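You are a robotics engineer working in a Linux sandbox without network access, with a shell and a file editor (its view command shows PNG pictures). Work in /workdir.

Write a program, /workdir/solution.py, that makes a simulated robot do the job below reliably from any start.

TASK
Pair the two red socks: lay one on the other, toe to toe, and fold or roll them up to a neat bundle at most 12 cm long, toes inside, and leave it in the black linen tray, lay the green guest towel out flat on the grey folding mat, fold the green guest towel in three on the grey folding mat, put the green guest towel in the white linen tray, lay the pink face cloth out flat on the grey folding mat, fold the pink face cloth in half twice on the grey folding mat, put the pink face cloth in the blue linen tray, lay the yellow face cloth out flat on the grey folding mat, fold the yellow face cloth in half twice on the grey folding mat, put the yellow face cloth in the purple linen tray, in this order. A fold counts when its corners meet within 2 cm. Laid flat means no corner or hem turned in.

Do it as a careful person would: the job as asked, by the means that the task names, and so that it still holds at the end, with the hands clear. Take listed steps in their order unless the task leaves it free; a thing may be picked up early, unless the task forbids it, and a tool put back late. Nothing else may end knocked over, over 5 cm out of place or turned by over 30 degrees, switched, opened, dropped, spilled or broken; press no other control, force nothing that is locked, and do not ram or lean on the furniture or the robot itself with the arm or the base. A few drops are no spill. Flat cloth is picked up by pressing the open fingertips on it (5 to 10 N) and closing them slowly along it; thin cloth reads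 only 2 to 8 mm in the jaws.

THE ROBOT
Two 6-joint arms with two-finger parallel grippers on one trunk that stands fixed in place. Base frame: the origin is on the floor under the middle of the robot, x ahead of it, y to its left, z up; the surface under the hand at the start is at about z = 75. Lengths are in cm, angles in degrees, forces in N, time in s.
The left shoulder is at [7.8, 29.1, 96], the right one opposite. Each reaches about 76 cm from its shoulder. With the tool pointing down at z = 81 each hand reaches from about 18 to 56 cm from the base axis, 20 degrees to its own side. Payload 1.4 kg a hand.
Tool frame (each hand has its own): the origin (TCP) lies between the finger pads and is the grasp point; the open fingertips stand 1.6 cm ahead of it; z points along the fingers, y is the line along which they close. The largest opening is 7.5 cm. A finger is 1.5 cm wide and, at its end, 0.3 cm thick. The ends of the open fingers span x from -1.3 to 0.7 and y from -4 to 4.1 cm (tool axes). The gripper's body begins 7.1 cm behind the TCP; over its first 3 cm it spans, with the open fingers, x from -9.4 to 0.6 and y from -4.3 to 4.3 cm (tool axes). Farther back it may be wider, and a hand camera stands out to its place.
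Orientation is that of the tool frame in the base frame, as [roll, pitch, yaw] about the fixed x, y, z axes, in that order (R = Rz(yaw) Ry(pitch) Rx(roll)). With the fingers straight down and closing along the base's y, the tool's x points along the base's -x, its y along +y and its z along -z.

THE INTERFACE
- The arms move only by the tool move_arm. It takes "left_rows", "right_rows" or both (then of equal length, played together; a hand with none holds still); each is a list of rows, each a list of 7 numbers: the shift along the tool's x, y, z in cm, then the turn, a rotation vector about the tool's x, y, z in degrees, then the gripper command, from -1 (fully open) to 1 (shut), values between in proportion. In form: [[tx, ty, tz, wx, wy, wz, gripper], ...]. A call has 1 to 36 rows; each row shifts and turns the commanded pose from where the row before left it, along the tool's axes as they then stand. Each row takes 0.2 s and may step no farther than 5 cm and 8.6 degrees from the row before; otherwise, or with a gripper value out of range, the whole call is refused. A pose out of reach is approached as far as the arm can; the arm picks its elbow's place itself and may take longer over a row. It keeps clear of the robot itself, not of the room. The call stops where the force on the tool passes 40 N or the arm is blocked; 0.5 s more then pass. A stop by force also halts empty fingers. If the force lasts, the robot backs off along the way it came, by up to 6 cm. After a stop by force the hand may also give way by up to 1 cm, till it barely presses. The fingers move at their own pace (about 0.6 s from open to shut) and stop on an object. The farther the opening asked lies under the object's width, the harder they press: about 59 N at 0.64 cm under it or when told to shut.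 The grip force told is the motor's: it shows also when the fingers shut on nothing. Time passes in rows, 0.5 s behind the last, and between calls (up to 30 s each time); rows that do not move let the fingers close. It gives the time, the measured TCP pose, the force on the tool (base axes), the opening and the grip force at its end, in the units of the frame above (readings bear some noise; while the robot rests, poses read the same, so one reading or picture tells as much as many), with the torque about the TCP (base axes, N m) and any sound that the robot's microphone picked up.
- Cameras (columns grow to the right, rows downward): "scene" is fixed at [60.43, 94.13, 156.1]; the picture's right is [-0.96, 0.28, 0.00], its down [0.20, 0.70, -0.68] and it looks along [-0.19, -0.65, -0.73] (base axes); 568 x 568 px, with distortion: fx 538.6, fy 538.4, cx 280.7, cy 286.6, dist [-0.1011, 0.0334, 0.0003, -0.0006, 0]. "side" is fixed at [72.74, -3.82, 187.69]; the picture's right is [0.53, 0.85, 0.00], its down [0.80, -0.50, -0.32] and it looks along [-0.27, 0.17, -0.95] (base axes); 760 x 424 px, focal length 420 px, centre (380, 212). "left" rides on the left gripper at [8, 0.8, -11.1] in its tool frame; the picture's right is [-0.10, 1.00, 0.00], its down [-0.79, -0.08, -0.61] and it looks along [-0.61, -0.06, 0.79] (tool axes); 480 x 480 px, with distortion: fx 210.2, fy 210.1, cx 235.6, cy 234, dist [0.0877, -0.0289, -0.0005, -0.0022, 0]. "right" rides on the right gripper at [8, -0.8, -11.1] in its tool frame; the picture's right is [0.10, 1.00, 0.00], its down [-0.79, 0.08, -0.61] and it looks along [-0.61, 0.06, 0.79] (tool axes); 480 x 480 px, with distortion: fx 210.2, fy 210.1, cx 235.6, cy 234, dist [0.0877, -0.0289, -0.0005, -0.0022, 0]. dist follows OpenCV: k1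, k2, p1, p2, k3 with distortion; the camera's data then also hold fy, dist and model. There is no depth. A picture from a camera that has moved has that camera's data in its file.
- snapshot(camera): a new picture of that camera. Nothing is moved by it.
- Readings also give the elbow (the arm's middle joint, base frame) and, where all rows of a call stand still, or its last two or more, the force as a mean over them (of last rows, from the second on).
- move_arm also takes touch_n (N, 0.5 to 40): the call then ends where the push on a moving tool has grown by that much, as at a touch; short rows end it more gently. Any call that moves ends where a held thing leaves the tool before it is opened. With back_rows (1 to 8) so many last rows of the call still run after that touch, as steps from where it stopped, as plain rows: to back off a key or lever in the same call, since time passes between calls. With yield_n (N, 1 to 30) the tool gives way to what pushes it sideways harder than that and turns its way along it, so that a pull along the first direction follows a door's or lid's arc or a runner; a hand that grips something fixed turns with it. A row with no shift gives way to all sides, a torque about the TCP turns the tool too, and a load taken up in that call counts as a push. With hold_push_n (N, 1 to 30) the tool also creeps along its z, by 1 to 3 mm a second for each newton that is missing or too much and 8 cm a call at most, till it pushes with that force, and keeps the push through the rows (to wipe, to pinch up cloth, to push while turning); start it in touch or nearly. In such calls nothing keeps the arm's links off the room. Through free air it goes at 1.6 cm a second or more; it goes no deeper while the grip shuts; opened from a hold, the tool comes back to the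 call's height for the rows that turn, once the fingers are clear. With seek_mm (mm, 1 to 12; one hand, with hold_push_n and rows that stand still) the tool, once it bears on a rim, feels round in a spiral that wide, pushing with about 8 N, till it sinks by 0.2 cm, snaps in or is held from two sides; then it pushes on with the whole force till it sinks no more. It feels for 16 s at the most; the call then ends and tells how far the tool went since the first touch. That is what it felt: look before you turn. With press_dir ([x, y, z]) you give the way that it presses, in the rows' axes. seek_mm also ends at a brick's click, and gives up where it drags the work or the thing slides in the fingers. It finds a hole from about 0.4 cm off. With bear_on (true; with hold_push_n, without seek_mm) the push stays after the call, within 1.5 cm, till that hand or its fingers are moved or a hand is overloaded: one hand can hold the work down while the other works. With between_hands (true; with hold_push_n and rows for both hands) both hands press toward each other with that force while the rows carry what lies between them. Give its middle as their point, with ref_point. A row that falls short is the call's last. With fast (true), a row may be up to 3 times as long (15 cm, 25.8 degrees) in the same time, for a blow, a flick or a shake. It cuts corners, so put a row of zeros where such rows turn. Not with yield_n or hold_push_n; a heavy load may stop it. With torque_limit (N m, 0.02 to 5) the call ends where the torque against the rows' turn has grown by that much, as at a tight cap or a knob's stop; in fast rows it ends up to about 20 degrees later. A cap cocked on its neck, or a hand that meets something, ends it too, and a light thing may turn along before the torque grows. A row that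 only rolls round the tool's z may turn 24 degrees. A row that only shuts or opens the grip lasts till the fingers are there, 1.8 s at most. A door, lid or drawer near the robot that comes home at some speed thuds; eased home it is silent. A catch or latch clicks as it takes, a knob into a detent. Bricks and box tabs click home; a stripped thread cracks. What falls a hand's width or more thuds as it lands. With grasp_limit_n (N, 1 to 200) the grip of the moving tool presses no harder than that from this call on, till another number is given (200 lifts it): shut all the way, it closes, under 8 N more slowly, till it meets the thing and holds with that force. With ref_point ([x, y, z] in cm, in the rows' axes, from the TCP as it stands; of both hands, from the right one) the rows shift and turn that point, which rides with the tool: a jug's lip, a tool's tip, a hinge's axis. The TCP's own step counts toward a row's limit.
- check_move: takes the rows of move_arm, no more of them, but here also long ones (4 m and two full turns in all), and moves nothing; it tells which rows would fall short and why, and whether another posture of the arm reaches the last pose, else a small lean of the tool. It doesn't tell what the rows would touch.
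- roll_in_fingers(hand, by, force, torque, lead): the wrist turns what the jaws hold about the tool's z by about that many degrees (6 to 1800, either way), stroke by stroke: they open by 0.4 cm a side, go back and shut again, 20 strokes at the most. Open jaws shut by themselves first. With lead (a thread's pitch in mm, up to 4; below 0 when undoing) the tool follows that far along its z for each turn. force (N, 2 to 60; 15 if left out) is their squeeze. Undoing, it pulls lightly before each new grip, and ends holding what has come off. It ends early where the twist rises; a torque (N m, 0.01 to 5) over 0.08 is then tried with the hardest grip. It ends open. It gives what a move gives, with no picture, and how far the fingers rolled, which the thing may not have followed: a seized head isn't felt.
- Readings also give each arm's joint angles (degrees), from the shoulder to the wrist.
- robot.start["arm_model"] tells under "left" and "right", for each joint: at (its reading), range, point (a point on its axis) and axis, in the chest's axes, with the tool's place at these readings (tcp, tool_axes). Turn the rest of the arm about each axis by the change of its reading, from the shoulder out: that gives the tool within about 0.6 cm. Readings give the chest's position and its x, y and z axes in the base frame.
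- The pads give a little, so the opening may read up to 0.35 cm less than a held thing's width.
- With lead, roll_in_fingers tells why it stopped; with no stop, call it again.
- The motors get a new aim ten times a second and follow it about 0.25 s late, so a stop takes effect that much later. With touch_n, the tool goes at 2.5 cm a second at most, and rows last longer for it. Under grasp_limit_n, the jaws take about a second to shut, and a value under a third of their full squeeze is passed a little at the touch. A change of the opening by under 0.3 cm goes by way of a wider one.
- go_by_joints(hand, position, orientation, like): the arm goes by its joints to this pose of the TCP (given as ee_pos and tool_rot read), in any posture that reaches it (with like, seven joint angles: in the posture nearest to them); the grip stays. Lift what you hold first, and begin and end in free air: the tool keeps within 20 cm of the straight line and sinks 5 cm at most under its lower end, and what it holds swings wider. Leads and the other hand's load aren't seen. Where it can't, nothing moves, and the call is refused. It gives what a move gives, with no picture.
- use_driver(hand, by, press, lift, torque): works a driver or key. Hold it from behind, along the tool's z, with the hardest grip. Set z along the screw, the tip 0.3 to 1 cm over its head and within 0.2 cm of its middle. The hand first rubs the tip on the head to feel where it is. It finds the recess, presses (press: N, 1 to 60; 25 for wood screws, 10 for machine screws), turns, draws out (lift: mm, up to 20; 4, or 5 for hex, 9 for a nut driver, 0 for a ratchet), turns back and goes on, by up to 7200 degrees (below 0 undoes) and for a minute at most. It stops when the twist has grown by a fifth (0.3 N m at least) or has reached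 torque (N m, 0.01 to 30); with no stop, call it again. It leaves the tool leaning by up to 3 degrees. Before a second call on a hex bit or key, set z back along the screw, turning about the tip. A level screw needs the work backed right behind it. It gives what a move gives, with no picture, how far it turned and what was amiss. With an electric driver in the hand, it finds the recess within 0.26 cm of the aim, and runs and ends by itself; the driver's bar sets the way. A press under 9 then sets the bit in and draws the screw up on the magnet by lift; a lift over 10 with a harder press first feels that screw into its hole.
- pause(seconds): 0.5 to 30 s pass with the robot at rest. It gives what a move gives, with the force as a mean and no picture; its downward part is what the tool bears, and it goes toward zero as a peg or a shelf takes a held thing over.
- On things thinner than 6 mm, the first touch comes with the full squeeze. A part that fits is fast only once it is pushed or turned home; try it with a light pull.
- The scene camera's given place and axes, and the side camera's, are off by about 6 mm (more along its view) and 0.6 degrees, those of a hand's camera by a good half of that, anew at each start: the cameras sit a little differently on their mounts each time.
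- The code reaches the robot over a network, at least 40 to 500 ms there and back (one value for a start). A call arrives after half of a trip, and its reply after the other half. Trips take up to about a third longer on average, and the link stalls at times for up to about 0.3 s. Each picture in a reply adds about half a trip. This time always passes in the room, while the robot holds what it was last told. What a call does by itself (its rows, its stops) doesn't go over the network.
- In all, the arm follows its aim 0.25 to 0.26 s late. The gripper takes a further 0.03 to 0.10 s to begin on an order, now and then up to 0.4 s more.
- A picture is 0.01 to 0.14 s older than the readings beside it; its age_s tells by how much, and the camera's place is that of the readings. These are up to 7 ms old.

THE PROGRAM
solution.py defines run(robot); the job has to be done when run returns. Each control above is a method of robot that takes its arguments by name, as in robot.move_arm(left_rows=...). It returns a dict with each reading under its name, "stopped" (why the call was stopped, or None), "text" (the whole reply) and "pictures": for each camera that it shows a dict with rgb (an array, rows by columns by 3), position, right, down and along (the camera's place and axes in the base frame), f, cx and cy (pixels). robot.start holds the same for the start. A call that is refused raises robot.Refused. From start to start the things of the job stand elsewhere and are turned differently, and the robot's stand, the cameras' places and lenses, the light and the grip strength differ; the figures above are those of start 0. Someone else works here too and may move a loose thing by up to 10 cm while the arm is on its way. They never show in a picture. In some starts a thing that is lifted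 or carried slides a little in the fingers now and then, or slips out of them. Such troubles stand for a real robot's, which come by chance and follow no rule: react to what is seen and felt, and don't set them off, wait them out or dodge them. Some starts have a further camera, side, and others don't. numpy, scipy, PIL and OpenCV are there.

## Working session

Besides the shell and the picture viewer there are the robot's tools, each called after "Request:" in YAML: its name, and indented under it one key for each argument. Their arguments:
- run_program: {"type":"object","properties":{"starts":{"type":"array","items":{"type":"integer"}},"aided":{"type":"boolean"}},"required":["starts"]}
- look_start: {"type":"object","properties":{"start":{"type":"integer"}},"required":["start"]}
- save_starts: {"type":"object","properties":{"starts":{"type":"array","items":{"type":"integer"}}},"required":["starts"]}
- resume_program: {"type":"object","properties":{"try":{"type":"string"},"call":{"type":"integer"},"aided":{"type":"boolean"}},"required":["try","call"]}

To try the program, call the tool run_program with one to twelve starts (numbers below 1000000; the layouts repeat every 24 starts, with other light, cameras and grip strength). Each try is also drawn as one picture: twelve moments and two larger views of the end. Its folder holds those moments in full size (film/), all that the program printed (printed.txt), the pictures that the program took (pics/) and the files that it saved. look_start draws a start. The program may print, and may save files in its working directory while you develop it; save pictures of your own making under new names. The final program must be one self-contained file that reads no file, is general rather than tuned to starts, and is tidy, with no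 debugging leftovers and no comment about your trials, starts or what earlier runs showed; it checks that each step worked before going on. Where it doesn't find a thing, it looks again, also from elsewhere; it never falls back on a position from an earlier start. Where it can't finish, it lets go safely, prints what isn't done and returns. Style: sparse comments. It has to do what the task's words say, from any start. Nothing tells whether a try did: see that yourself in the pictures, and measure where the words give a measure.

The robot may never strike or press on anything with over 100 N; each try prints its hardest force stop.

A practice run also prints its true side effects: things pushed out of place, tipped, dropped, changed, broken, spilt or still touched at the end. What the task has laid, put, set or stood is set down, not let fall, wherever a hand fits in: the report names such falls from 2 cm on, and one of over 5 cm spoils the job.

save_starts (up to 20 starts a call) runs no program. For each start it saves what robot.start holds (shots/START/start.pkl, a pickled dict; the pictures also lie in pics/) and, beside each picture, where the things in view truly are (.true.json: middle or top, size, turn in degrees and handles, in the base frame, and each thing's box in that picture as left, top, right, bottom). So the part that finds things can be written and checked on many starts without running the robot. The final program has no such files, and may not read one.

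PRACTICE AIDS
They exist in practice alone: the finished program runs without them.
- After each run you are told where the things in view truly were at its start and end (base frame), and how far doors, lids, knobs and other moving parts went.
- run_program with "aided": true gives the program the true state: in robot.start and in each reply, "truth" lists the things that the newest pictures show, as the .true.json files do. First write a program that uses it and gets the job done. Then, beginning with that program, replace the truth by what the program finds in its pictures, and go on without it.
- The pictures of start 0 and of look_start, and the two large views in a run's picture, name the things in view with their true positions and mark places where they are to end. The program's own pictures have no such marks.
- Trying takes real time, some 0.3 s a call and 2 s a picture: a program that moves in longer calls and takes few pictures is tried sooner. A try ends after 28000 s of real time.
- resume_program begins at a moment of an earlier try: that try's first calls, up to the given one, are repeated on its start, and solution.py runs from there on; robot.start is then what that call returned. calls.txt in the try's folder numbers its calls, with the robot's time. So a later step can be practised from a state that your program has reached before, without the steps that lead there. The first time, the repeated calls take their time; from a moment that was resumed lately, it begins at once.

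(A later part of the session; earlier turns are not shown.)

```bash
cd /workdir; cat src/f_hands.py; cat src/g_cloth.py
```

```text
# ---------------------------------------------------------------- handling cloth

HOVER = 4.0
EMPTY_GAP = 0.09
FINGER_EDGES = np.array([(x, 0.3 + 0.31 * back, -back) for back in (0, 1.6, 3.2, 5.1, 7.1) for x in (0.7, -1.3 - 0.46 * back)])
BODY_EDGES = np.array(list(itertools.product((0.6, -4.4, -9.4), (-4.8, 4.8), (-8.7, -11.7))))
TRAY_SIZES = {"black": (16.0, 16.0), "white": (30.0, 17.2), "blue": (15.8, 15.8), "purple": (15.8, 15.8)}


def spaced(points, step=7.0):
    """The polyline after its first point, with no leg longer than `step`."""
    return [p for a, b in zip(points, points[1:]) for p in np.linspace(a, b, math.ceil(norm(b - a) / step + 1e-6) + 1)[1:]]


def cheapest(plans):
    return min(plans, key=lambda plan: plan[0])


class Spot:
    """Where to pinch: one finger lands on `point`, on so many layers, the other `opening` farther toward the heading
    `out`, which may be missed by `give` degrees. The cloth there is to go to `ends`, turned by `turn`, and flipped if
    `over`. The outer finger dips by `dip` degrees, to get under the cloth's edge. `mark` is a corner to aim by, `haul`
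    how far the whole piece is drawn along first, `stroke` the way in which the held corner is to point at the end,
    `least` the opening at which the fingers stop, and `lean` the hand's best lean with its leeway."""

    def __init__(self, point, out, give, opening, layers=1, dip=4.0, ends=None, turn=0.0, over=False, mark=None,
                 haul=(0, 0), stroke=(0, 0), least=0.0, lean=(0, 35), push=None, squeeze=9.0, slide=0.0):
        self.point, self.out, self.give, self.opening, self.layers, self.dip = point, out, give, opening, layers, dip
        self.ends, self.turn, self.over = point if ends is None else ends, turn, over
        self.mark, self.haul, self.stroke, self.least, self.lean = mark, vec(*haul), unit(stroke), least, lean
        self.push, self.squeeze, self.slide = push or 3.0 + layers, squeeze, slide
        self.gap, self.drop = opening / math.cos(math.radians(dip)), opening / 2 * math.tan(math.radians(dip))
        self.height = max(self.drop + 0.35 * (dip > 12), 0.45 * layers - 0.1 - self.drop)

    def spin(self, out):
        """How far a hand that closed along `out` has to turn."""
        return self.turn - (out - self.out) * (2 if self.over else 1)

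    def choices(self, hand, crowding):
        """Fingertip places, axes, costs and closing headings."""
        off, side, lean = (a.ravel() for a in np.meshgrid(
            np.linspace(-self.give, self.give, 2 * math.ceil(self.give / 12) + 1), (90, -90),
            (0, 7, -7, 14, -14, 21, -21, 27, 32, 37, 41)))
        out = self.out + off
        yaw, ways = out + side, np.c_[np.cos(np.radians(out)), np.sin(np.radians(out))]
        tips, Rs = raised(self.point + ways * (self.slide or self.opening / 2), MAT_Z + self.height), tipped(-ways, self.dip) @ tool_frame(yaw, lean)
        edges = np.concatenate([(FINGER_EDGES + (0, self.gap / 2, 0)) * (1, s, 1) for s in (1, -1)] + [BODY_EDGES])
        twist = wrap(yaw - heading(self.point - arm_base(hand)))
        later = twist + self.spin(out) + heading(self.point - arm_base(hand)) - heading(self.ends - arm_base(hand))
        cost = (0.5 * (off / max(self.give, 12)) ** 2 + ((lean - self.lean[0]) / self.lean[1]) ** 2 + (twist / 200) ** 2
                + (np.maximum(np.abs(later) - 95, 0) / 40) ** 2 + crowding(tips[:, None] + edges @ Rs.swapaxes(1, 2) + 0.25 * edges * UP))
        return tips, Rs, cost, out


class Grip:
    """How a hand takes hold of a spot."""

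    def __init__(self, spot, tip, axes, out):
        self.spot, self.tip, self.axes, self.out = spot, tip, axes, out
        self.ends, self.yaw = spot.ends, heading(-perp(axes[:2, 1]))

    def turned(self, share):
        """Upright axes after that share of the turn that the spot asks for."""
        return tool_frame(self.yaw + share * self.spot.spin(self.out))

    def spun(self, share, dip=None):
        """The same for a hand that keeps its lean, and its dip if no other is given."""
        axes = self.axes if dip is None else tipped(toward(self.out), self.spot.dip - dip) @ self.axes
        return rot(UP * share * self.spot.spin(self.out)) @ axes


class Hands(Rig):
    """Looks at cloth and trays, pinches cloth and lets it go."""

    def __init__(self, robot):
        super().__init__(robot)
        self.trays = {colour: Tray(colour, size) for colour, size in TRAY_SIZES.items()}
        self.looks, self.other_cloth, self.missed, self.doubts = {h: 0 for h in HANDS}, [], [], 0
        self.stacked = []  # where the cloth's corners were last laid on each other

    def on_mat(self, x, y):
        return self.world.x[:2] + toward(self.world.x[2]) * x + toward(self.world.x[2] + 90) * y

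    def overhang(self, pts):
        rel = (pts - self.world.x[:2]) @ rot([0, 0, self.world.x[2]])[:2, :2]
        return (np.abs(rel) - np.array(MAT_SIZE) / 2).max(-1)

    def found_trays(self):
        return [tray for tray in self.trays.values() if tray.centre is not None]

    def tray_room(self, pts):
        return np.min([np.full(pts.shape[:-1], 99.0)] + [tray.beyond(pts) for tray in self.found_trays()], 0)

    def crowding(self, edges):
        """The cost of putting a hand down, for many sets of points on it."""
        low, room = edges[..., 2] < RIM_Z + 0.5, self.tray_room(edges[..., :2])
        clear = np.maximum(np.where(low, room, 99).min(1), -0.5 - np.where(low, room, -99).max(1))
        cost = np.interp(clear - 0.3 * min(len(self.missed), 3), (0.55, 0.6, 1.6), (BLOCKED, 2.5, 0))
        for patch in self.other_cloth:
            solid = cv2.dilate(cv2.erode(patch.value, np.ones((5, 5))), np.ones((9, 9)))
            cost = cost + 6.0 * (low & (patch.at(edges[..., :2], solid) > 0.3)).any(1)
        return cost

    # looking

    def get_bearings(self):
        """Finds the mat, which the cameras are set by, and the trays."""
        pictures = self.robot.start["pictures"]
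        if self.world.find_mat([self.mask_arms(View("scene", pictures["scene"]))]) < 0.25:
            self.travel({})
            pictures = {name: self.robot.snapshot(camera=name)["pictures"][name] for name in ("scene",) + HANDS}
            if self.world.find_mat([self.mask_arms(View(*item)) for item in pictures.items()]) < 0.12:
                raise Failed("can't find the grey folding mat")
        views = [self.view_of(name, pictures[name], tips=name in HANDS) for name in ("scene",) + HANDS]
        for tray in self.trays.values():
            self.spot_tray(tray, views[:1])

    def viewpoint(self, pts, heights):
        """The hand and pose that show these places best."""
        yaw, lean, z = (a.ravel() for a in np.meshgrid(np.arange(-150, 151, 15.0), (0, 6, 12, 19, 27, 36), heights))
        Rs, ahead = tool_frame(yaw, lean), np.c_[np.cos(np.radians(yaw)), np.sin(np.radians(yaw))]
        camera = Rs @ vec(8, 0, -11.1 - TIP)
        near, far = ((z - TIP + camera[:, 2] - MAT_Z) * np.tan(np.radians(lean + a)) for a in (-7, 28))
        across = ahead[:, ::-1] * [-1, 1]
        u, v = ahead @ pts.T, across @ pts.T
        place = (ahead * (u.max(1) + u.min(1) - near - far)[:, None] + across * (v.max(1) + v.min(1))[:, None]) / 2
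        tips = np.c_[place - camera[:, :2], z - TIP]
        cost = 0.25 * np.maximum(np.ptp(u, axis=1) - (far - near), 0) + (lean / 20) ** 2 + np.abs(heights[0] - z) / 20
        options = []
        for h in HANDS:
            turn = np.degrees(np.arccos(np.clip(((Rs * self.aim(h)[1]).sum((1, 2)) - 1) / 2, -1, 1)))
            effort = turn / 300 + np.linalg.norm(tips - self.aim(h)[0], axis=1) / 120
            total, chosen = self.choose({h: (tips, Rs, cost + effort)})
            options.append((total, h, tip_pose(tips[chosen[h]], Rs[chosen[h]])))
        return min(options, key=lambda o: o[0])[1:]

    def view_over(self, pts, heights=(104, 101, 97)):
        hand, pose = self.viewpoint(pts, heights)
        self.travel({hand: pose})
        self.looks[hand] += 1
        return self.look(hand, tips=self.looks[hand] < 3 and self.gap(hand) > 7.3)

    def sweep(self):
        """Ever more views of the table: the fixed camera's, then those of the hands from above."""
        views = [self.look("scene")]
        yield views
        for shift in ((0, 0), (26, 18), (26, -18), (0, -34), (0, 42), (30, 40)):
            views.append(self.view_over(rectangle(self.on_mat(*shift), 0, (26, 36))))
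            yield views

    def spot_tray(self, tray, views):
        score, *place = tray.locate(views, self.on_mat(12, 25), 42)
        if score > 0.2:
            tray.centre, tray.yaw = place
        return score > 0.2

    def find_tray(self, colour):
        tray, views = self.trays[colour], self.sweep()
        while True:
            for _ in range(2 * (tray.centre is not None)):
                before, view = tray.centre, self.view_over(tray.corners(3))
                seen = tray.update([view])
                self.robot.keep("tray", [view]); self.robot.say("tray", colour, seen, tray.centre, tray.yaw, self.robot.tray_error(tray))  #DEV
                if not seen:
                    break
                if norm(tray.centre - before) < 5:
                    return tray
            if not any(self.spot_tray(tray, more) for more in views):
                raise Failed(f"can't find the {colour} linen tray")

    def search(self, colour):
        """Pieces of that colour anywhere on the table."""
        middle = self.on_mat(8, 8)
        for views in self.sweep():
            found = [o for o in Patch(views, colour, middle, 58, CLOTH_Z + 1, 0.5).outlines(20)
                     if 12 < o.centre[0] < 82 and o.centre[1] < middle[1] + 52]
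            if found:
                return found
        raise Failed(f"can't find anything {colour}")

    def survey(self, colour, around=None, z=CLOTH_Z):
        """Whole outlines of the pieces of that colour, looked for first around the given places."""
        for attempt in range(3):
            if around is None or attempt:
                found = self.search(colour)
                around = np.concatenate([o.pts for o in found if o.area > 0.3 * found[0].area])
            views, centre, focus = [], (around.max(0) + around.min(0)) / 2, around
            for _ in range(3):
                views.append(self.view_over(focus))
                found = Patch(views, colour, centre, 40, z).outlines()
                found = [o for o in found if o.area > 0.25 * found[0].area and o.distance(around).min() < 20]
                hidden = [o.hidden for o in found if len(o.hidden) > 3]
                if not hidden:
                    break
                focus = np.concatenate([h + d for h in hidden for d in rectangle(vec(0, 0), 0, (10, 10))])
            if found:
                self.other_cloth = [Patch(views, c, centre, 40, CLOTH_Z, 0.5) for c in CLOTH_COLOURS if c != colour]
                for tray in self.found_trays():
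                    if tray.beyond(found[0].pts).min() < 8:
                        tray.update(views, 0.4)
                self.robot.keep(colour, views, found)  #DEV
                return found
        raise Failed(f"can't get a look at anything {colour}")

    # pinching

    def misses(self, point):
        return sum(norm(point - p) < 4.5 for p in self.missed)

    def plan_pinch(self, spots):
        """The cost, and each hand's grip."""
        choices = {h: spot.choices(h, self.crowding) for h, spot in spots.items()}
        cost, chosen = self.choose({h: c[:3] for h, c in choices.items()}, rise=HOVER)
        return cost, {h: Grip(spots[h], choices[h][0][i], choices[h][1][i], choices[h][3][i]) for h, i in chosen.items()}

    def reach_down(self, outline, grips, hover):
        """Sets the open fingers down after a close look at each spot. False if the cloth has moved or they are stopped."""
        if self.travel({h: tip_pose(g.tip + hover * UP, g.axes) for h, g in grips.items()}):
            self.missed += [g.spot.point for g in grips.values()]
            return False
        downs, patch = {}, outline.patch
        for h, g in grips.items():
            close = Patch([self.look(h, own=False)], patch.colour, g.tip[:2], 8, patch.z)
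            shift, off = patch.shift_to(close, g.tip[:2])
            self.robot.keep("close", close.views); self.robot.say("close", h, shift, off, "yaw/lean", g.yaw, math.degrees(math.acos(min(1, -g.axes[2, 2]))))  #DEV
            if off > 0.15 or norm(shift) > 2.7:
                shift, self.doubts = 0 * shift, self.doubts + 1
                if self.doubts < 3:
                    return False
            self.command[h] = self.reading(h)
            downs[h] = [(*tip_pose(g.tip + at(shift, hover * t), g.axes), jaws(g.spot.gap)) for t in (0.75, 0.47, 0.2, 0)]
        self.doubts = 0
        if self.play(downs) or any((g.spot.dip > 12 or g.spot.over) and self.tip(h)[2] > g.tip[2] + 1.4 for h, g in grips.items()):
            self.missed += [g.spot.point for g in grips.values()]
            self.let_go(grips)
            return False
        self.robot.say("down", *[x for h in grips for x in (self.tip(h), self.force(h))])  #DEV
        return True

    def bear_down(self, tracks, push, **options):
        """Plays tracks that press on the cloth, and notes where that has left the hands."""
        why = self.play(tracks, onward=2, hold_push_n=push, **options)
        for h in tracks:
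            p = self.reading(h)[0]
            self.command[h] = at((p + self.command[h][0]) / 2, p[2] - 0.4), self.command[h][1]
        return why

    def nip(self, grips):
        """The outer finger sweeps the edge up against the inner one."""
        tracks, shares = {}, np.r_[0, 0, 0, np.linspace(0, 1, 6 + 3 * any(g.spot.dip > 12 for g in grips.values())), 1, 1, 1]
        for h, g in grips.items():
            (p, R), grip = self.aim(h), self.grip[h]
            sweep, fall = -toward(g.out) * (g.spot.dip != 0) * g.spot.opening / 2, max(g.spot.drop - 0.15 * g.spot.layers, 0.0)
            tracks[h] = [(p + at(sweep * a, -min(abs(g.spot.drop) * a, fall)), R, grip + (jaws(g.spot.least) - grip) * b)
                         for a, b in zip(shares[1:], shares)]
        return self.bear_down(tracks, max(g.spot.push for g in grips.values()), grasp_limit_n=g.spot.squeeze)

    def scoop(self, grips):
        """The outer finger slides in under all layers, like a spatula, before the jaws close."""
        (h, g), = grips.items()
        (p, R), slide = self.aim(h), at(toward(g.out), 0) * g.spot.slide
        track = [(p - slide * t + UP * min(t, 0.3), R, self.grip[h]) for t in np.r_[0, 0, 0, np.linspace(0, 1, 7), 1]]
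        why = self.bear_down({h: track}, g.spot.push, press_dir=[float(v) for v in -R[2]])
        self.robot.track("slid", h); self.robot.extra_look(grips)  #DEV
        closing = np.r_[np.linspace(self.grip[h], jaws(0.3), 6)[1:], [jaws(0.3)] * 3]
        return why or self.play({h: [(*self.aim(h), grip) for grip in closing]}, grasp_limit_n=g.spot.squeeze)

    def pinch(self, outline, grips, hover=HOVER):
        """Takes the grips. False, with open hands, if missed."""
        if not self.reach_down(outline, grips, hover):
            return False
        why = self.scoop(grips) if any(g.spot.slide for g in grips.values()) else self.nip(grips)
        for h, g in grips.items():
            g.tip = self.tip(h)
        self.robot.pinched(grips)  #DEV
        if not why and self.holding(grips):
            self.missed = []
            return True
        self.missed += [g.spot.point for h, g in grips.items() if why or not self.holding([h])]
        self.let_go(grips)
        return False

    def holding(self, hands):
        return all(self.grip[h] > 0.85 and self.gap(h) > EMPTY_GAP and self.now[h + "_gripper_force"] > 2 for h in hands)

    def let_go(self, hands, opening=3.0, away=None, clear=0.0):
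        """Opens the fingers and lifts each hand along its pads; before, it may stroke the cloth `away`, `clear` above
        where it was."""
        paths, grips = {}, {}
        stops = [(0, clear)] * (clear > 0.3) + [(0.5, clear), (1, clear)]
        for h in hands:
            (p, R), shift = self.aim(h), at(away[h] if away else (0, 0), 0)
            back = (UP - R[:, 1] * R[2, 1]) / (1 - R[2, 1] ** 2)
            paths[h] = [(p + TIP * R[:, 2] + shift * a + back * b, R) for a, b in stops + [(1, clear + z) for z in (0.4, 1.5, 3.2, 5)]]
            grips[h] = min(self.grip[h], jaws(opening + self.gap(h) * (self.grip[h] > 0.85)))
        ways = self.route(paths)[1]
        self.play({h: [(*pose, grips[h]) for pose in [self.aim(h)] * 2 + ways[h]] for h in hands}, onward=2)

    def stand_down(self):
        """Sets down whatever is still held and takes the hands out of the way."""
        for h in HANDS:
            if self.holding([h]):
                tip, place = self.tip(h), self.on_mat(0, 12 * SIDE[h])
                way = [tip, at(tip, max(tip[2], CRUISE_Z)), at(place, CRUISE_Z), at(place, MAT_Z + 3)]
                way = way if self.overhang(tip[:2]) > 0 else [tip, at(tip, MAT_Z + 3)]
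                self.go(self.route({h: [(p, self.aim(h)[1]) for p in spaced(way)]})[1], 2.0, onward=4)
            if self.grip[h] > 0.85 or self.tip(h)[2] < CRUISE_Z - 5:
                self.let_go([h], 7.0)
        self.travel({})
# ---------------------------------------------------------------- laying out

CORNER_BITE = 3.0  # from a corner's tip to the inner finger
COMB = 2.6  # how far a corner is stroked out as it is let go
LAST_CALL = 1950.0  # after this time nothing is laid out any more


class Shape:
    """A piece from above at some stage, with the leeway for its outline and for its measures."""

    def __init__(self, size, layers, ragged, askew):
        self.size, self.layers, self.ragged, self.askew = size, layers, ragged, askew

    def excess(self, outline):
        quad = outline.quad()
        return max(outline.misfit(quad) - self.ragged, off_square(quad, self.size) - self.askew)


class Linen:
    """`shapes`: laid flat, folded once, folded twice, in its tray. Toward the time `due` it is judged less strictly."""

    def __init__(self, colour, kind, shapes, tray, due):
        self.colour, self.name, self.shapes, self.tray, self.due = colour, f"{colour} {kind}", shapes, tray, due
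        self.size, self.diagonal = shapes[0].size, math.hypot(*shapes[0].size)


class Spreader(Hands):
    """Opens crumpled cloth and lays it flat on the mat."""

    def corner_spot(self, corner, give, **more):
        bite = CORNER_BITE + 0.8 * self.misses(corner.point)
        if any(norm(corner.point - p) < 4 for p in self.stacked) and not self.misses(corner.point):
            # with the outer finger clear of the mat only the top layer is swept up
            more.update(layers=2, dip=-3.0, push=3.0)
        return Spot(corner.point - bite * toward(corner.out), corner.out, give, bite + 0.6, **more)

    def pair_spots(self, left, right):
        """Spots for two corners, with the turn that brings each to point outward when the cloth is laid."""
        spots, turn = {}, wrap(self.world.x[2] + 90 - heading(left.point - right.point))
        for h, c in zip(HANDS, (left, right)):
            out = wrap(SIDE[h] * (c.out + turn) - 90) + 90
            twist = SIDE[h] * ((125 if out > 60 else -55) - out)
            spots[h] = self.corner_spot(c, 40, ends=self.on_mat(0, 12 * SIDE[h]), turn=turn + twist)
        return spots

    def any_hold(self, outline, bound_for=None):
        """Grips for one hand wherever the piece can be reached."""
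        inner = outline.cells[::max(1, len(outline.cells) // 40)]
        spots = [Spot(p, heading(p - outline.centre), 90, 4.5, 2, 0.0) for p in inner[outline.distance(inner) > 1.0]]
        hands = [h for h in HANDS if bound_for is None or norm(bound_for - arm_base(h)) < 62] or HANDS
        plans = [(*self.plan_pinch({h: s}), s.point) for s in spots for h in hands]
        cost, grips, _ = min(plans, key=lambda p: p[0] + 3 * self.misses(p[2]) - norm(p[2] - outline.centre) / 10,
                             default=(BLOCKED, None, None))
        if cost >= BLOCKED:
            raise Failed(f"can't reach the {outline.patch.colour} cloth")
        return grips

    def next_hold(self, linen, outline, expected, spent, pairs):
        """The grips, for one hand or two, that promise to open the cloth most; `spent` places were just held together."""
        (long, short), options = linen.size, []
        rated = [(c, c.chance(expected) * 0.5 ** self.misses(c.point)) for c in outline.corners()]
        self.robot.oracle(linen, rated, expected)  #DEV
        for i, (a, chance) in enumerate(rated):
            worth = 0.12 * chance + 0.001 * norm(a.point - outline.centre) * 0.5 ** self.misses(a.point)
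            options += [(worth, {h: self.corner_spot(a, 60)}) for h in HANDS]
            for b, its_chance in rated[:i * pairs]:
                d = norm(a.point - b.point)
                on_edge = outline.distance(np.linspace(a.point, b.point, 12)).max() < 2.5
                worth = 0.3 if d > long + 1.5 else 1.0 if d > long - 4 and on_edge else 0.45 if d > short + 1.5 else 0.35
                if long > short + 5 and d < short + 1.5:
                    worth = 0.05 if on_edge and d > short - 4 else 0.2
                if all(any(norm(c.point - p) < 4 for p in spent) for c in (a, b)):
                    worth *= 0.3
                if d > 12:
                    options += [(worth * chance * its_chance, self.pair_spots(*pair)) for pair in ((a, b), (b, a))]
        best = (0.003, None)
        for worth, spots in sorted(options, key=lambda o: -o[0]):
            if worth <= best[0]:
                break
            cost, grips = self.plan_pinch(spots)
            if len(spots) == 2:
                a, b = (spots[h].point for h in HANDS)
                lane = min(norm(p - q) if (p - q) @ (q - base) > 0 else abs(cross(unit(q - base), p - q))
                           for p, q, base in ((a, b, arm_base("right")), (b, a, arm_base("left"))))
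                cost += (wrap(heading(a - b) - 90) / 70) ** 2 + BLOCKED * (lane < 8.3)
            if cost < BLOCKED:
                best = max(best, (worth / (1 + 0.08 * cost + (cost / 5) ** 4), grips), key=lambda o: o[0])
        return best[1] or self.any_hold(outline)

    def drape(self, grips, length, lanes=(0, -3, 3), ways=range(0, 360, 15)):
        """Lets cloth hang from one hand and lays it on the mat, trailing. Returns where its two ends should be."""
        (hand, grip), = grips.items()
        best = (1e9,)
        for way, share, x, y in itertools.product(ways, (1.0, 0.85, 0.7), lanes, (-8, -4, 0, 4, 8)):
            half = toward(way) * share * (length - 2) / 2
            ends = self.on_mat(x, y) + np.array([-half, half])
            own = np.linalg.norm(ends - arm_base(hand), axis=1)
            both = np.linalg.norm(ends[np.argsort(-ends[:, 1])] - [arm_base(h) for h in HANDS], axis=1)
            beyond = np.r_[self.overhang(ends) + 1, own - 55, 24 - own, both - 52, 23 - ends[:, 0], 2 * (5 - self.tray_room(ends))]
            cost = (np.maximum(beyond, 0).sum() + 14 * (1 - share) + 3 * toward(way)[0] ** 2 + abs(x - lanes[0]) / 3
                    + norm(ends[0] - grip.tip[:2]) / 40)
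            best = min(best, (cost, way, ends), key=lambda o: o[0])
        _, way, (tail, head) = best
        facing = heading(head - arm_base(hand)) + wrap(way + 90 - heading(head - arm_base(hand)), 180)
        top = at(tail - 2 * toward(way), MAT_Z + length - 1)
        up = [grip.tip + 5 * UP, at(grip.tip + 0.2 * (top - grip.tip), MAT_Z + 18)]
        if self.tray_room(grip.tip[:2]) < 1:
            up = [at(grip.tip, top[2] + 4), top + 4 * UP]
        up = spaced([grip.tip, *up, top])
        down = spaced([top, at(head - 2 * toward(way), MAT_Z + 2.5), at(head, MAT_Z + 1.2)])
        twist = wrap(facing - heading(head - arm_base(hand))) - wrap(grip.yaw - heading(grip.tip[:2] - arm_base(hand)))
        frames = [tool_frame(heading(p[:2] - arm_base(hand)) + wrap(grip.yaw - heading(grip.tip[:2] - arm_base(hand))) + t * twist)
                  for p, t in zip(up, np.linspace(0, 1, len(up)))]
        self.carry({hand: list(zip(up + down, frames + [tool_frame(facing)] * len(down)))}, 4.5)
        self.let_go(grips)
        return [head + 2 * toward(way), tail]

    def berth(self, span, depth):
        """Where on the mat to set down the middle between two hands that hold the near edge."""
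        room = max(0.0, (MAT_SIZE[1] - span) / 2 - 3.7)
        x, y = (6.1 if span > 30 else 5.0) - depth / 2, np.clip(-self.world.x[1], -room, room)
        more = 0.9 * (self.world.x[1] < 0)
        while y > -room - 1.7 - more and self.tray_room(self.on_mat(x, y + span / 2)) < (5.3 + more if span > 30 else 14.5):
            y -= 0.25
        return at(self.on_mat(x, y), MAT_Z + 0.9)

    def abreast(self, grips, middles, spans, shares=1):
        """Paths for two hands, by the points between them, their distance and the share of the turn made."""
        angle = heading(grips["left"].tip - grips["right"].tip)
        turn, (spans, shares) = wrap(self.world.x[2] + 90 - angle), (np.broadcast_to(a, len(middles)) for a in (spans, shares))
        return {h: [(m + at(toward(angle + t * turn), 0) * s * SIDE[h] / 2, grips[h].turned(t))
                    for m, s, t in zip(middles, spans, shares)] for h in HANDS}

    def hoist(self, grips, top, span):
        """Lifts cloth with both hands till it hangs across the robot's front."""
        start = (grips["left"].tip + grips["right"].tip) / 2
        up = spaced([start, start + 4 * UP, at(start + 0.3 * (top - start), MAT_Z + 16), top], 6)
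        self.carry(self.abreast(grips, up, span, np.linspace(0, 1, len(up))), 4.0)

    def spread(self, grips, width, depth):
        """Lifts cloth by two corners, draws it taut and lays it down trailing. Returns where those corners lie."""
        span, behind = norm(grips["left"].tip - grips["right"].tip) - 1.0, at(toward(self.world.x[2]), 0)
        top = self.berth(max(span, width - 4), depth) + behind * (depth + 0.5) + UP * (depth - 0.5)
        self.hoist(grips, top, span)
        if self.holding(HANDS):
            self.carry(self.abreast(grips, [top] * 3, np.linspace(span, math.hypot(width, depth) - 2, 4)[1:]), 1.0, touch_n=5.0)
            span = norm(self.tip("left") - self.tip("right")) - 0.8
        self.robot.say("taut", span, self.gap("left"), self.gap("right"))  #DEV
        span = min(span, MAT_SIZE[1] - 6.5)
        end = self.berth(max(span, width - 4), depth)
        self.carry(self.abreast(grips, [top] + spaced([top, end + 3 * behind + 1.5 * UP, end], 6), span))
        held = [self.tip(h)[:2] + toward(self.world.x[2] + 125 * SIDE[h]) * 2 for h in HANDS if self.holding([h])]
        self.let_go(HANDS, 2.4, {h: toward(self.world.x[2] + 145 * SIDE[h]) * COMB for h in HANDS})
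        return held

    def clear_mat(self):
        """Moves aside other linen that has strayed onto the mat. False if there is none."""
        for patch in self.other_cloth:
            for piece in patch.outlines(30):
                if (self.overhang(piece.cells) < 0.3).sum() * patch.cell ** 2 > 6:
                    piece = self.survey(patch.colour, piece.pts)[0]
                    place = min((self.on_mat(*p) for p in ((0, -34), (27, -20), (27, 6))), key=lambda p: norm(p - piece.centre))
                    grips = self.any_hold(piece, place)
                    self.robot.say("clear", patch.colour, piece.centre, place)  #DEV
                    if self.pinch(piece, grips):
                        (h, grip), = grips.items()
                        way = spaced([grip.tip, grip.tip + 24 * UP, at(place, MAT_Z + 24), at(place, MAT_Z + 5)])
                        self.carry({h: [(p, grip.turned(0)) for p in way]})
                        self.let_go(grips)
                    return True
        return False

    def lies_flat(self, linen, outline, slack):
        quad = outline.quad()
        self.robot.note("flat", linen, outline)  #DEV
        return (outline.misfit(quad) < 0.98 + slack and off_square(quad, linen.size) < 1.5 + 2 * slack
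                and self.overhang(quad).max() < 1.5)

    def lay_out(self, linen, afresh):
        """Brings the linen flat onto the mat, `afresh` even if it seems to lie so, and returns its outline."""
        expected, spent, two_handed, folded = self.stacked * afresh, [], 0, afresh
        around = self.world.mat(shrink=3) if afresh else None
        for turn in itertools.count():
            outline = self.survey(linen.colour, around)[0]
            around = outline.pts
            if turn % 4 < 2 and self.overhang(outline.centre) < 0 and self.clear_mat():
                continue
            if not afresh and self.lies_flat(linen, outline, np.interp(turn, (6, 24), (0, 0.5))):
                return outline
            if self.now["time_s"] > LAST_CALL:
                raise Failed(f"the time has run out over the {linen.name}")
            self.stacked = expected if afresh or folded and outline.area < 0.62 * np.prod(linen.size) else []
            pairs = two_handed < 4 + 4 * (outline.area > 0.88 * np.prod(linen.size)) and not (afresh and outline.length() < 21)
            grips = self.next_hold(linen, outline, expected, spent, pairs and self.tray_room(outline.centre) > 0)
            self.robot.say("hold", *[x for h, g in grips.items() for x in (h, g.spot.point, g.out, g.spot.turn)])  #DEV
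            if self.pinch(outline, grips):
                two_handed, afresh, around = (two_handed + 1) * (len(grips) == 2), False, self.world.mat(shrink=3)
                expected = self.spread(grips, *linen.size) if two_handed else self.drape(grips, linen.diagonal)
                spent = expected if two_handed else []
                if self.stacked and not two_handed:
                    expected = expected[:1]
```

```bash
cd /workdir; cat src/i_socks.py; cat /tmp/lb2.py
```

```text
# ---------------------------------------------------------------- socks

SOCK_AREA, SOCK_LENGTH = 182.0, 31.0
SOCK_BITE, BUNDLE_BITE = 2.0, 5.4
BUNDLE_LENGTH = 12.0


def flat_sock(outline, most):
    """The piece as a sock, if it is as long as one and covers at most `most` times as much."""
    if not 0.75 < outline.area / SOCK_AREA < most or outline.length() < 0.8 * SOCK_LENGTH:
        return None
    sock = Sock(outline)
    return sock if abs(sock.length - SOCK_LENGTH) < 2.5 else None


class Valet(Folder):
    """Pairs the socks, too."""

    def end_spot(self, end, way, bite, lip, layers=1, dip=4.0, **more):
        bite += 0.6 * self.misses(end)
        return Spot(end - bite * way, heading(way), 25, bite + lip, layers, dip, **more), bite

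    def plan_feet(self, sock):
        """Cost and grips for folding the foot onto the leg; toes that lie close to the robot are taken more from the side."""
        inner = perp(sock.leg) * np.sign(cross(sock.leg, sock.foot))
        for give, deeper in ((25, 0.0), (48, 0.0), (48, 1.2)):
            spot, bite = self.end_spot(sock.toe, sock.foot, 3.6 + deeper, 1.2, 2, 10.0, least=0.4)
            spot.ends = sock.bend + sock.leg * (norm(sock.toe - sock.bend) - bite - 2.8) + 0.65 * inner
            spot.turn, spot.give = wrap(heading(sock.leg) - heading(-sock.foot)), give
            plan = self.plan_over([spot])
            if plan[0] < BLOCKED:
                break
        return plan

    def plan_stack(self, top, low):
        """Cost and grips for laying one sock on the other by toe and cuff."""
        spots = []
        for end, way, goal, goal_way, bite, past in ((top.cuff, top.leg, low.cuff, low.leg, SOCK_BITE, 0.9),
                                                     (top.toe, top.foot, low.toe, low.foot, SOCK_BITE + 0.4, 1.5)):
            spot, bite = self.end_spot(end, way, bite, 1.2, turn=wrap(heading(goal_way) - heading(way)))
            spot.ends = goal - (bite - past) * goal_way
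            spots.append(spot)
        plans = []
        for hands in (HANDS, HANDS[::-1]):
            cost, grips = self.plan_pinch(dict(zip(hands, spots)))
            cost += self.route({h: [(at(g.ends, MAT_Z + 1.2), g.turned(1))] for h, g in grips.items()})[0]
            plans.append((cost + abs(spots[0].turn) / 20, grips, top, low))
        return cheapest(plans)

    def stack(self, socks):
        """Lifts one sock by its ends and trails it onto the other, heel first. False if that can't be done."""
        cost, grips, top, low = min((self.plan_stack(*pair) for pair in (socks, socks[::-1])),
                                    key=lambda plan: plan[0] + norm(plan[3].bend - self.on_mat(-6, 0)) / 3)
        self.robot.say("stack", cost, top.bend, low.bend)  #DEV
        if cost >= BLOCKED:
            return False
        if self.pinch(top.outline, grips):
            heel = at(low.bend - sum(g.ends for g in grips.values()) / 2, 0)
            sag, heel, paths = norm(heel), unit(heel), {}
            for h, g in grips.items():
                end = at(g.ends, MAT_Z + 1.2)
                stops = [g.tip, g.tip + heel * 2 + UP * (sag + 5), end + heel * (sag + 3) + UP * (sag + 4), end + heel * 1.5 + UP * 0.8]
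                paths[h] = [(p, g.turned(min(1, k / 5))) for k, p in enumerate(
                    [p for a, b in zip(stops, stops[1:]) for p in np.linspace(a, b, 4)[1:]] + [end])]
            self.carry(paths, 3.0)
            self.let_go(grips)
        return True

    def straighten(self, outline, lane):
        """Takes a sock, or a tangle of both, by one end and lays it across the mat, toe to the right."""
        P, plans = outline.pts, []
        for p in (P[i] for i in np.unravel_index(spatial.distance.cdist(P, P).argmax(), (len(P),) * 2)):
            way = unit(p - outline.cells[np.linalg.norm(outline.cells - p, axis=1) < 6].mean(0))
            spot = self.end_spot(p, way, 3.0, 1.0)[0]
            plans += [self.plan_pinch({h: spot}) for h in HANDS if self.misses(p) < 2]
        cost, grips = cheapest(plans + [(BLOCKED, None)])
        grips = grips if cost < BLOCKED else self.any_hold(outline)
        if self.pinch(outline, grips):
            self.drape(grips, SOCK_LENGTH, (lane,), (90, 270))

    def fold_socks(self, outline, plan, height):
        """One fold of the pair; the outline after it."""
        for _ in range(3):
            cost, grips = plan(outline)
            done = cost < BLOCKED and self.turn_over(outline, grips, height, 0.75)
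            before, outline = outline, self.survey("red", outline.pts, CLOTH_Z + 0.8)[0]
            self.robot.socks("fold", outline)  #DEV
            if done and outline.length() < 0.75 * before.length():
                return outline
            if abs(outline.length() - before.length()) > 2.5:
                break
        raise Upset("the socks won't fold")

    def bundle(self, pair):
        """Folds the feet onto the legs, then the heels over the toes. Returns the outline."""
        def heels(outline):
            rel = outline.cells - outline.centre
            along = (rel @ pair.leg)[np.abs(cross(pair.leg, rel)) < 1]
            spot, _ = self.end_spot(outline.centre + pair.leg * along.min(), -pair.leg, 3.0, 1.6, 4, 15.0, least=0.5)
            spot.ends = outline.centre + pair.leg * (along.max() - 1.4)
            return self.plan_over([spot])

        outline = self.fold_socks(self.fold_socks(pair.outline, lambda outline: self.plan_feet(Sock(outline)), 1.5), heels, 2.6)
        if outline.length() > BUNDLE_LENGTH:
            raise Upset("the bundle is too long")
        return outline

    def plan_bundle(self, outline, pair, tray):
        """Cost and grips that sweep the bundle up from its side, by a hand that leans as it has to at the tray,
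        and the heading on which to set it down: crease first, so that cuffs that hang are drawn under it."""
        plans, leans, inner = [], vec(0, 7, 14, 21, 27, 32, 37), perp(pair.leg) * np.sign(cross(pair.leg, pair.foot))
        for h, (out, penalty) in itertools.product(HANDS, ((inner, 0.0), (-inner, 1.0))):
            way, rel = tray.centre - arm_base(h), outline.cells - outline.centre
            middle = tray.centre - unit(way) * np.clip(norm(way) - 63, 0, 2.0)
            cost, chosen = self.choose({h: (np.array([at(middle, MAT_Z + 1.5)] * len(leans)), tool_frame(heading(way), leans), leans / 20)})
            reach = (rel @ out)[np.abs(cross(out, rel)) < 1].max() - BUNDLE_BITE
            spot = Spot(outline.centre + reach * out, heading(out), 10, BUNDLE_BITE + 1.3, 4, 22.0,
                        least=0.5, lean=(leans[chosen[h]], 7), push=6.0, squeeze=7.0)
            own, grips = self.plan_pinch({h: spot})
            bearing = heading(outline.centre - arm_base(h))
            spot.turn = heading(way) - bearing - wrap(grips[h].yaw - bearing) + grips[h].out - spot.out
            grips[h].ends = middle + (reach + 0.5) * toward(spot.out + spot.turn)
            own += self.route({h: [(at(grips[h].ends, MAT_Z + 1.6), grips[h].spun(1))]})[0]
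            plans.append((own + cost / 2 + penalty, grips, heading(0.8 * out - pair.leg) + spot.turn))
        return cheapest(plans)

    def stow_bundle(self, outline, pair):
        """Carries the bundle shut, and sets it down in the black tray."""
        tray = self.find_tray("black")
        for _ in range(3):
            cost, grips, way = self.plan_bundle(outline, pair, tray)
            self.robot.say("bundle", cost, way, *[x for h, g in grips.items() for x in (h, g.out, g.yaw, g.spot.lean[0], math.degrees(math.acos(-g.axes[2, 2])), g.spot.turn)])  #DEV
            if self.pinch(outline, grips, hover=6):
                break
            outline = self.survey("red", outline.pts, CLOTH_Z + 1.0)[0]
            if outline.length() > BUNDLE_LENGTH:
                raise Upset("the bundle has come open")
        else:
            raise Upset("can't get hold of the bundle")
        self.robot.plan = {}  #DEV
        self.lay_in(grips, tray, way, 5.5, 4)
        outline = self.survey("red", tray.corners(), CLOTH_Z + 1.2)[0]
        self.robot.socks("stowed", outline)  #DEV
        if tray.beyond(outline.centre) > 0 or outline.length() > BUNDLE_LENGTH + 1.3:
            raise Upset("the bundle isn't in its tray")

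    def do_socks(self):
        around, afresh = self.world.mat(shrink=2), False
        for _ in range(12):
            pieces = self.survey("red", around)[:2]
            self.robot.socks("look", pieces[0])  #DEV
            socks = [None if afresh else flat_sock(piece, 1.2 if len(pieces) == 2 else 1.45) for piece in pieces]
            around, afresh = np.concatenate([self.world.mat(shrink=2)] + [piece.pts for piece in pieces]), False
            try:
                if len(pieces) == 1 and socks[0]:
                    return self.stow_bundle(self.bundle(socks[0]), socks[0])
                if not (len(pieces) == 2 and all(socks) and self.stack(socks)):
                    k = socks.index(None) if None in socks else int(np.argmax([piece.centre[0] for piece in pieces]))
                    rest = pieces[k - 1].centre - self.on_mat(0, 0)
                    self.straighten(pieces[k], -3 if len(pieces) == 1 else -7 if rest[0] > 0 else 9)
                elif not self.missed:
                    around = min(pieces, key=lambda piece: norm(piece.centre - self.tip("left")[:2] / 2 - self.tip("right")[:2] / 2)).pts
            except Upset as upset:
                self.robot.say("UPSET", upset)  #DEV
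                self.stand_down()
                afresh, around = True, None
        raise Failed("the red socks won't make a neat bundle")
import sys; sys.argv=sys.argv[:1]; exec(open('/tmp/rp.py').read().split("if __name__")[0])
for run in sorted(glob.glob('/workdir/runs/042_start*')):
    f=open(run+'/log.pkl','rb'); n=0; lab=None; L=[]
    while True:
        try: name,kw,r,t=pickle.load(f)
        except Exception: break
        n+=1
        for x in r.get('truth',[]):
            if x['name']=='address label' and lab is None: lab=np.array(x['centre'])
        if name=='move_arm': L.append((n,r))
    if lab is None: continue
    out=[]
    for n,r in L:
        p=np.array(r['left_ee_pos']); Rm=Rotation.from_euler('xyz',r['left_tool_rot'],degrees=True).as_matrix()
        pts=np.r_[np.array([(x,y,z) for x in np.linspace(-9.4,0.6,6) for y in (-4.8,4.8) for z in (-7.1,-10)]),[(x,y,z) for x in(6.5,9.5) for y in(-1.2,2.8) for z in (-9,-12)],[(0,y,z) for y in (-1,1) for z in (1.6,)],[(-3,y*3.5,-4) for y in(-1,1)]]@Rm.T+p
        d=np.linalg.norm(np.maximum(np.abs(pts-lab)-[3.8,5.7,0],0),axis=1)
        if d.min()<4.0 or (run[-3:]=='193' and 297<n<303): out.append('#%d d%.1f tcp%s rot%s pt%s'%(n,d.min(),np.round(p-lab*[0,1,0]),np.round(r['left_tool_rot']),np.round(pts[d.argmin()]-lab)))
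    print(run[-3:],'\n    '.join(out))
```

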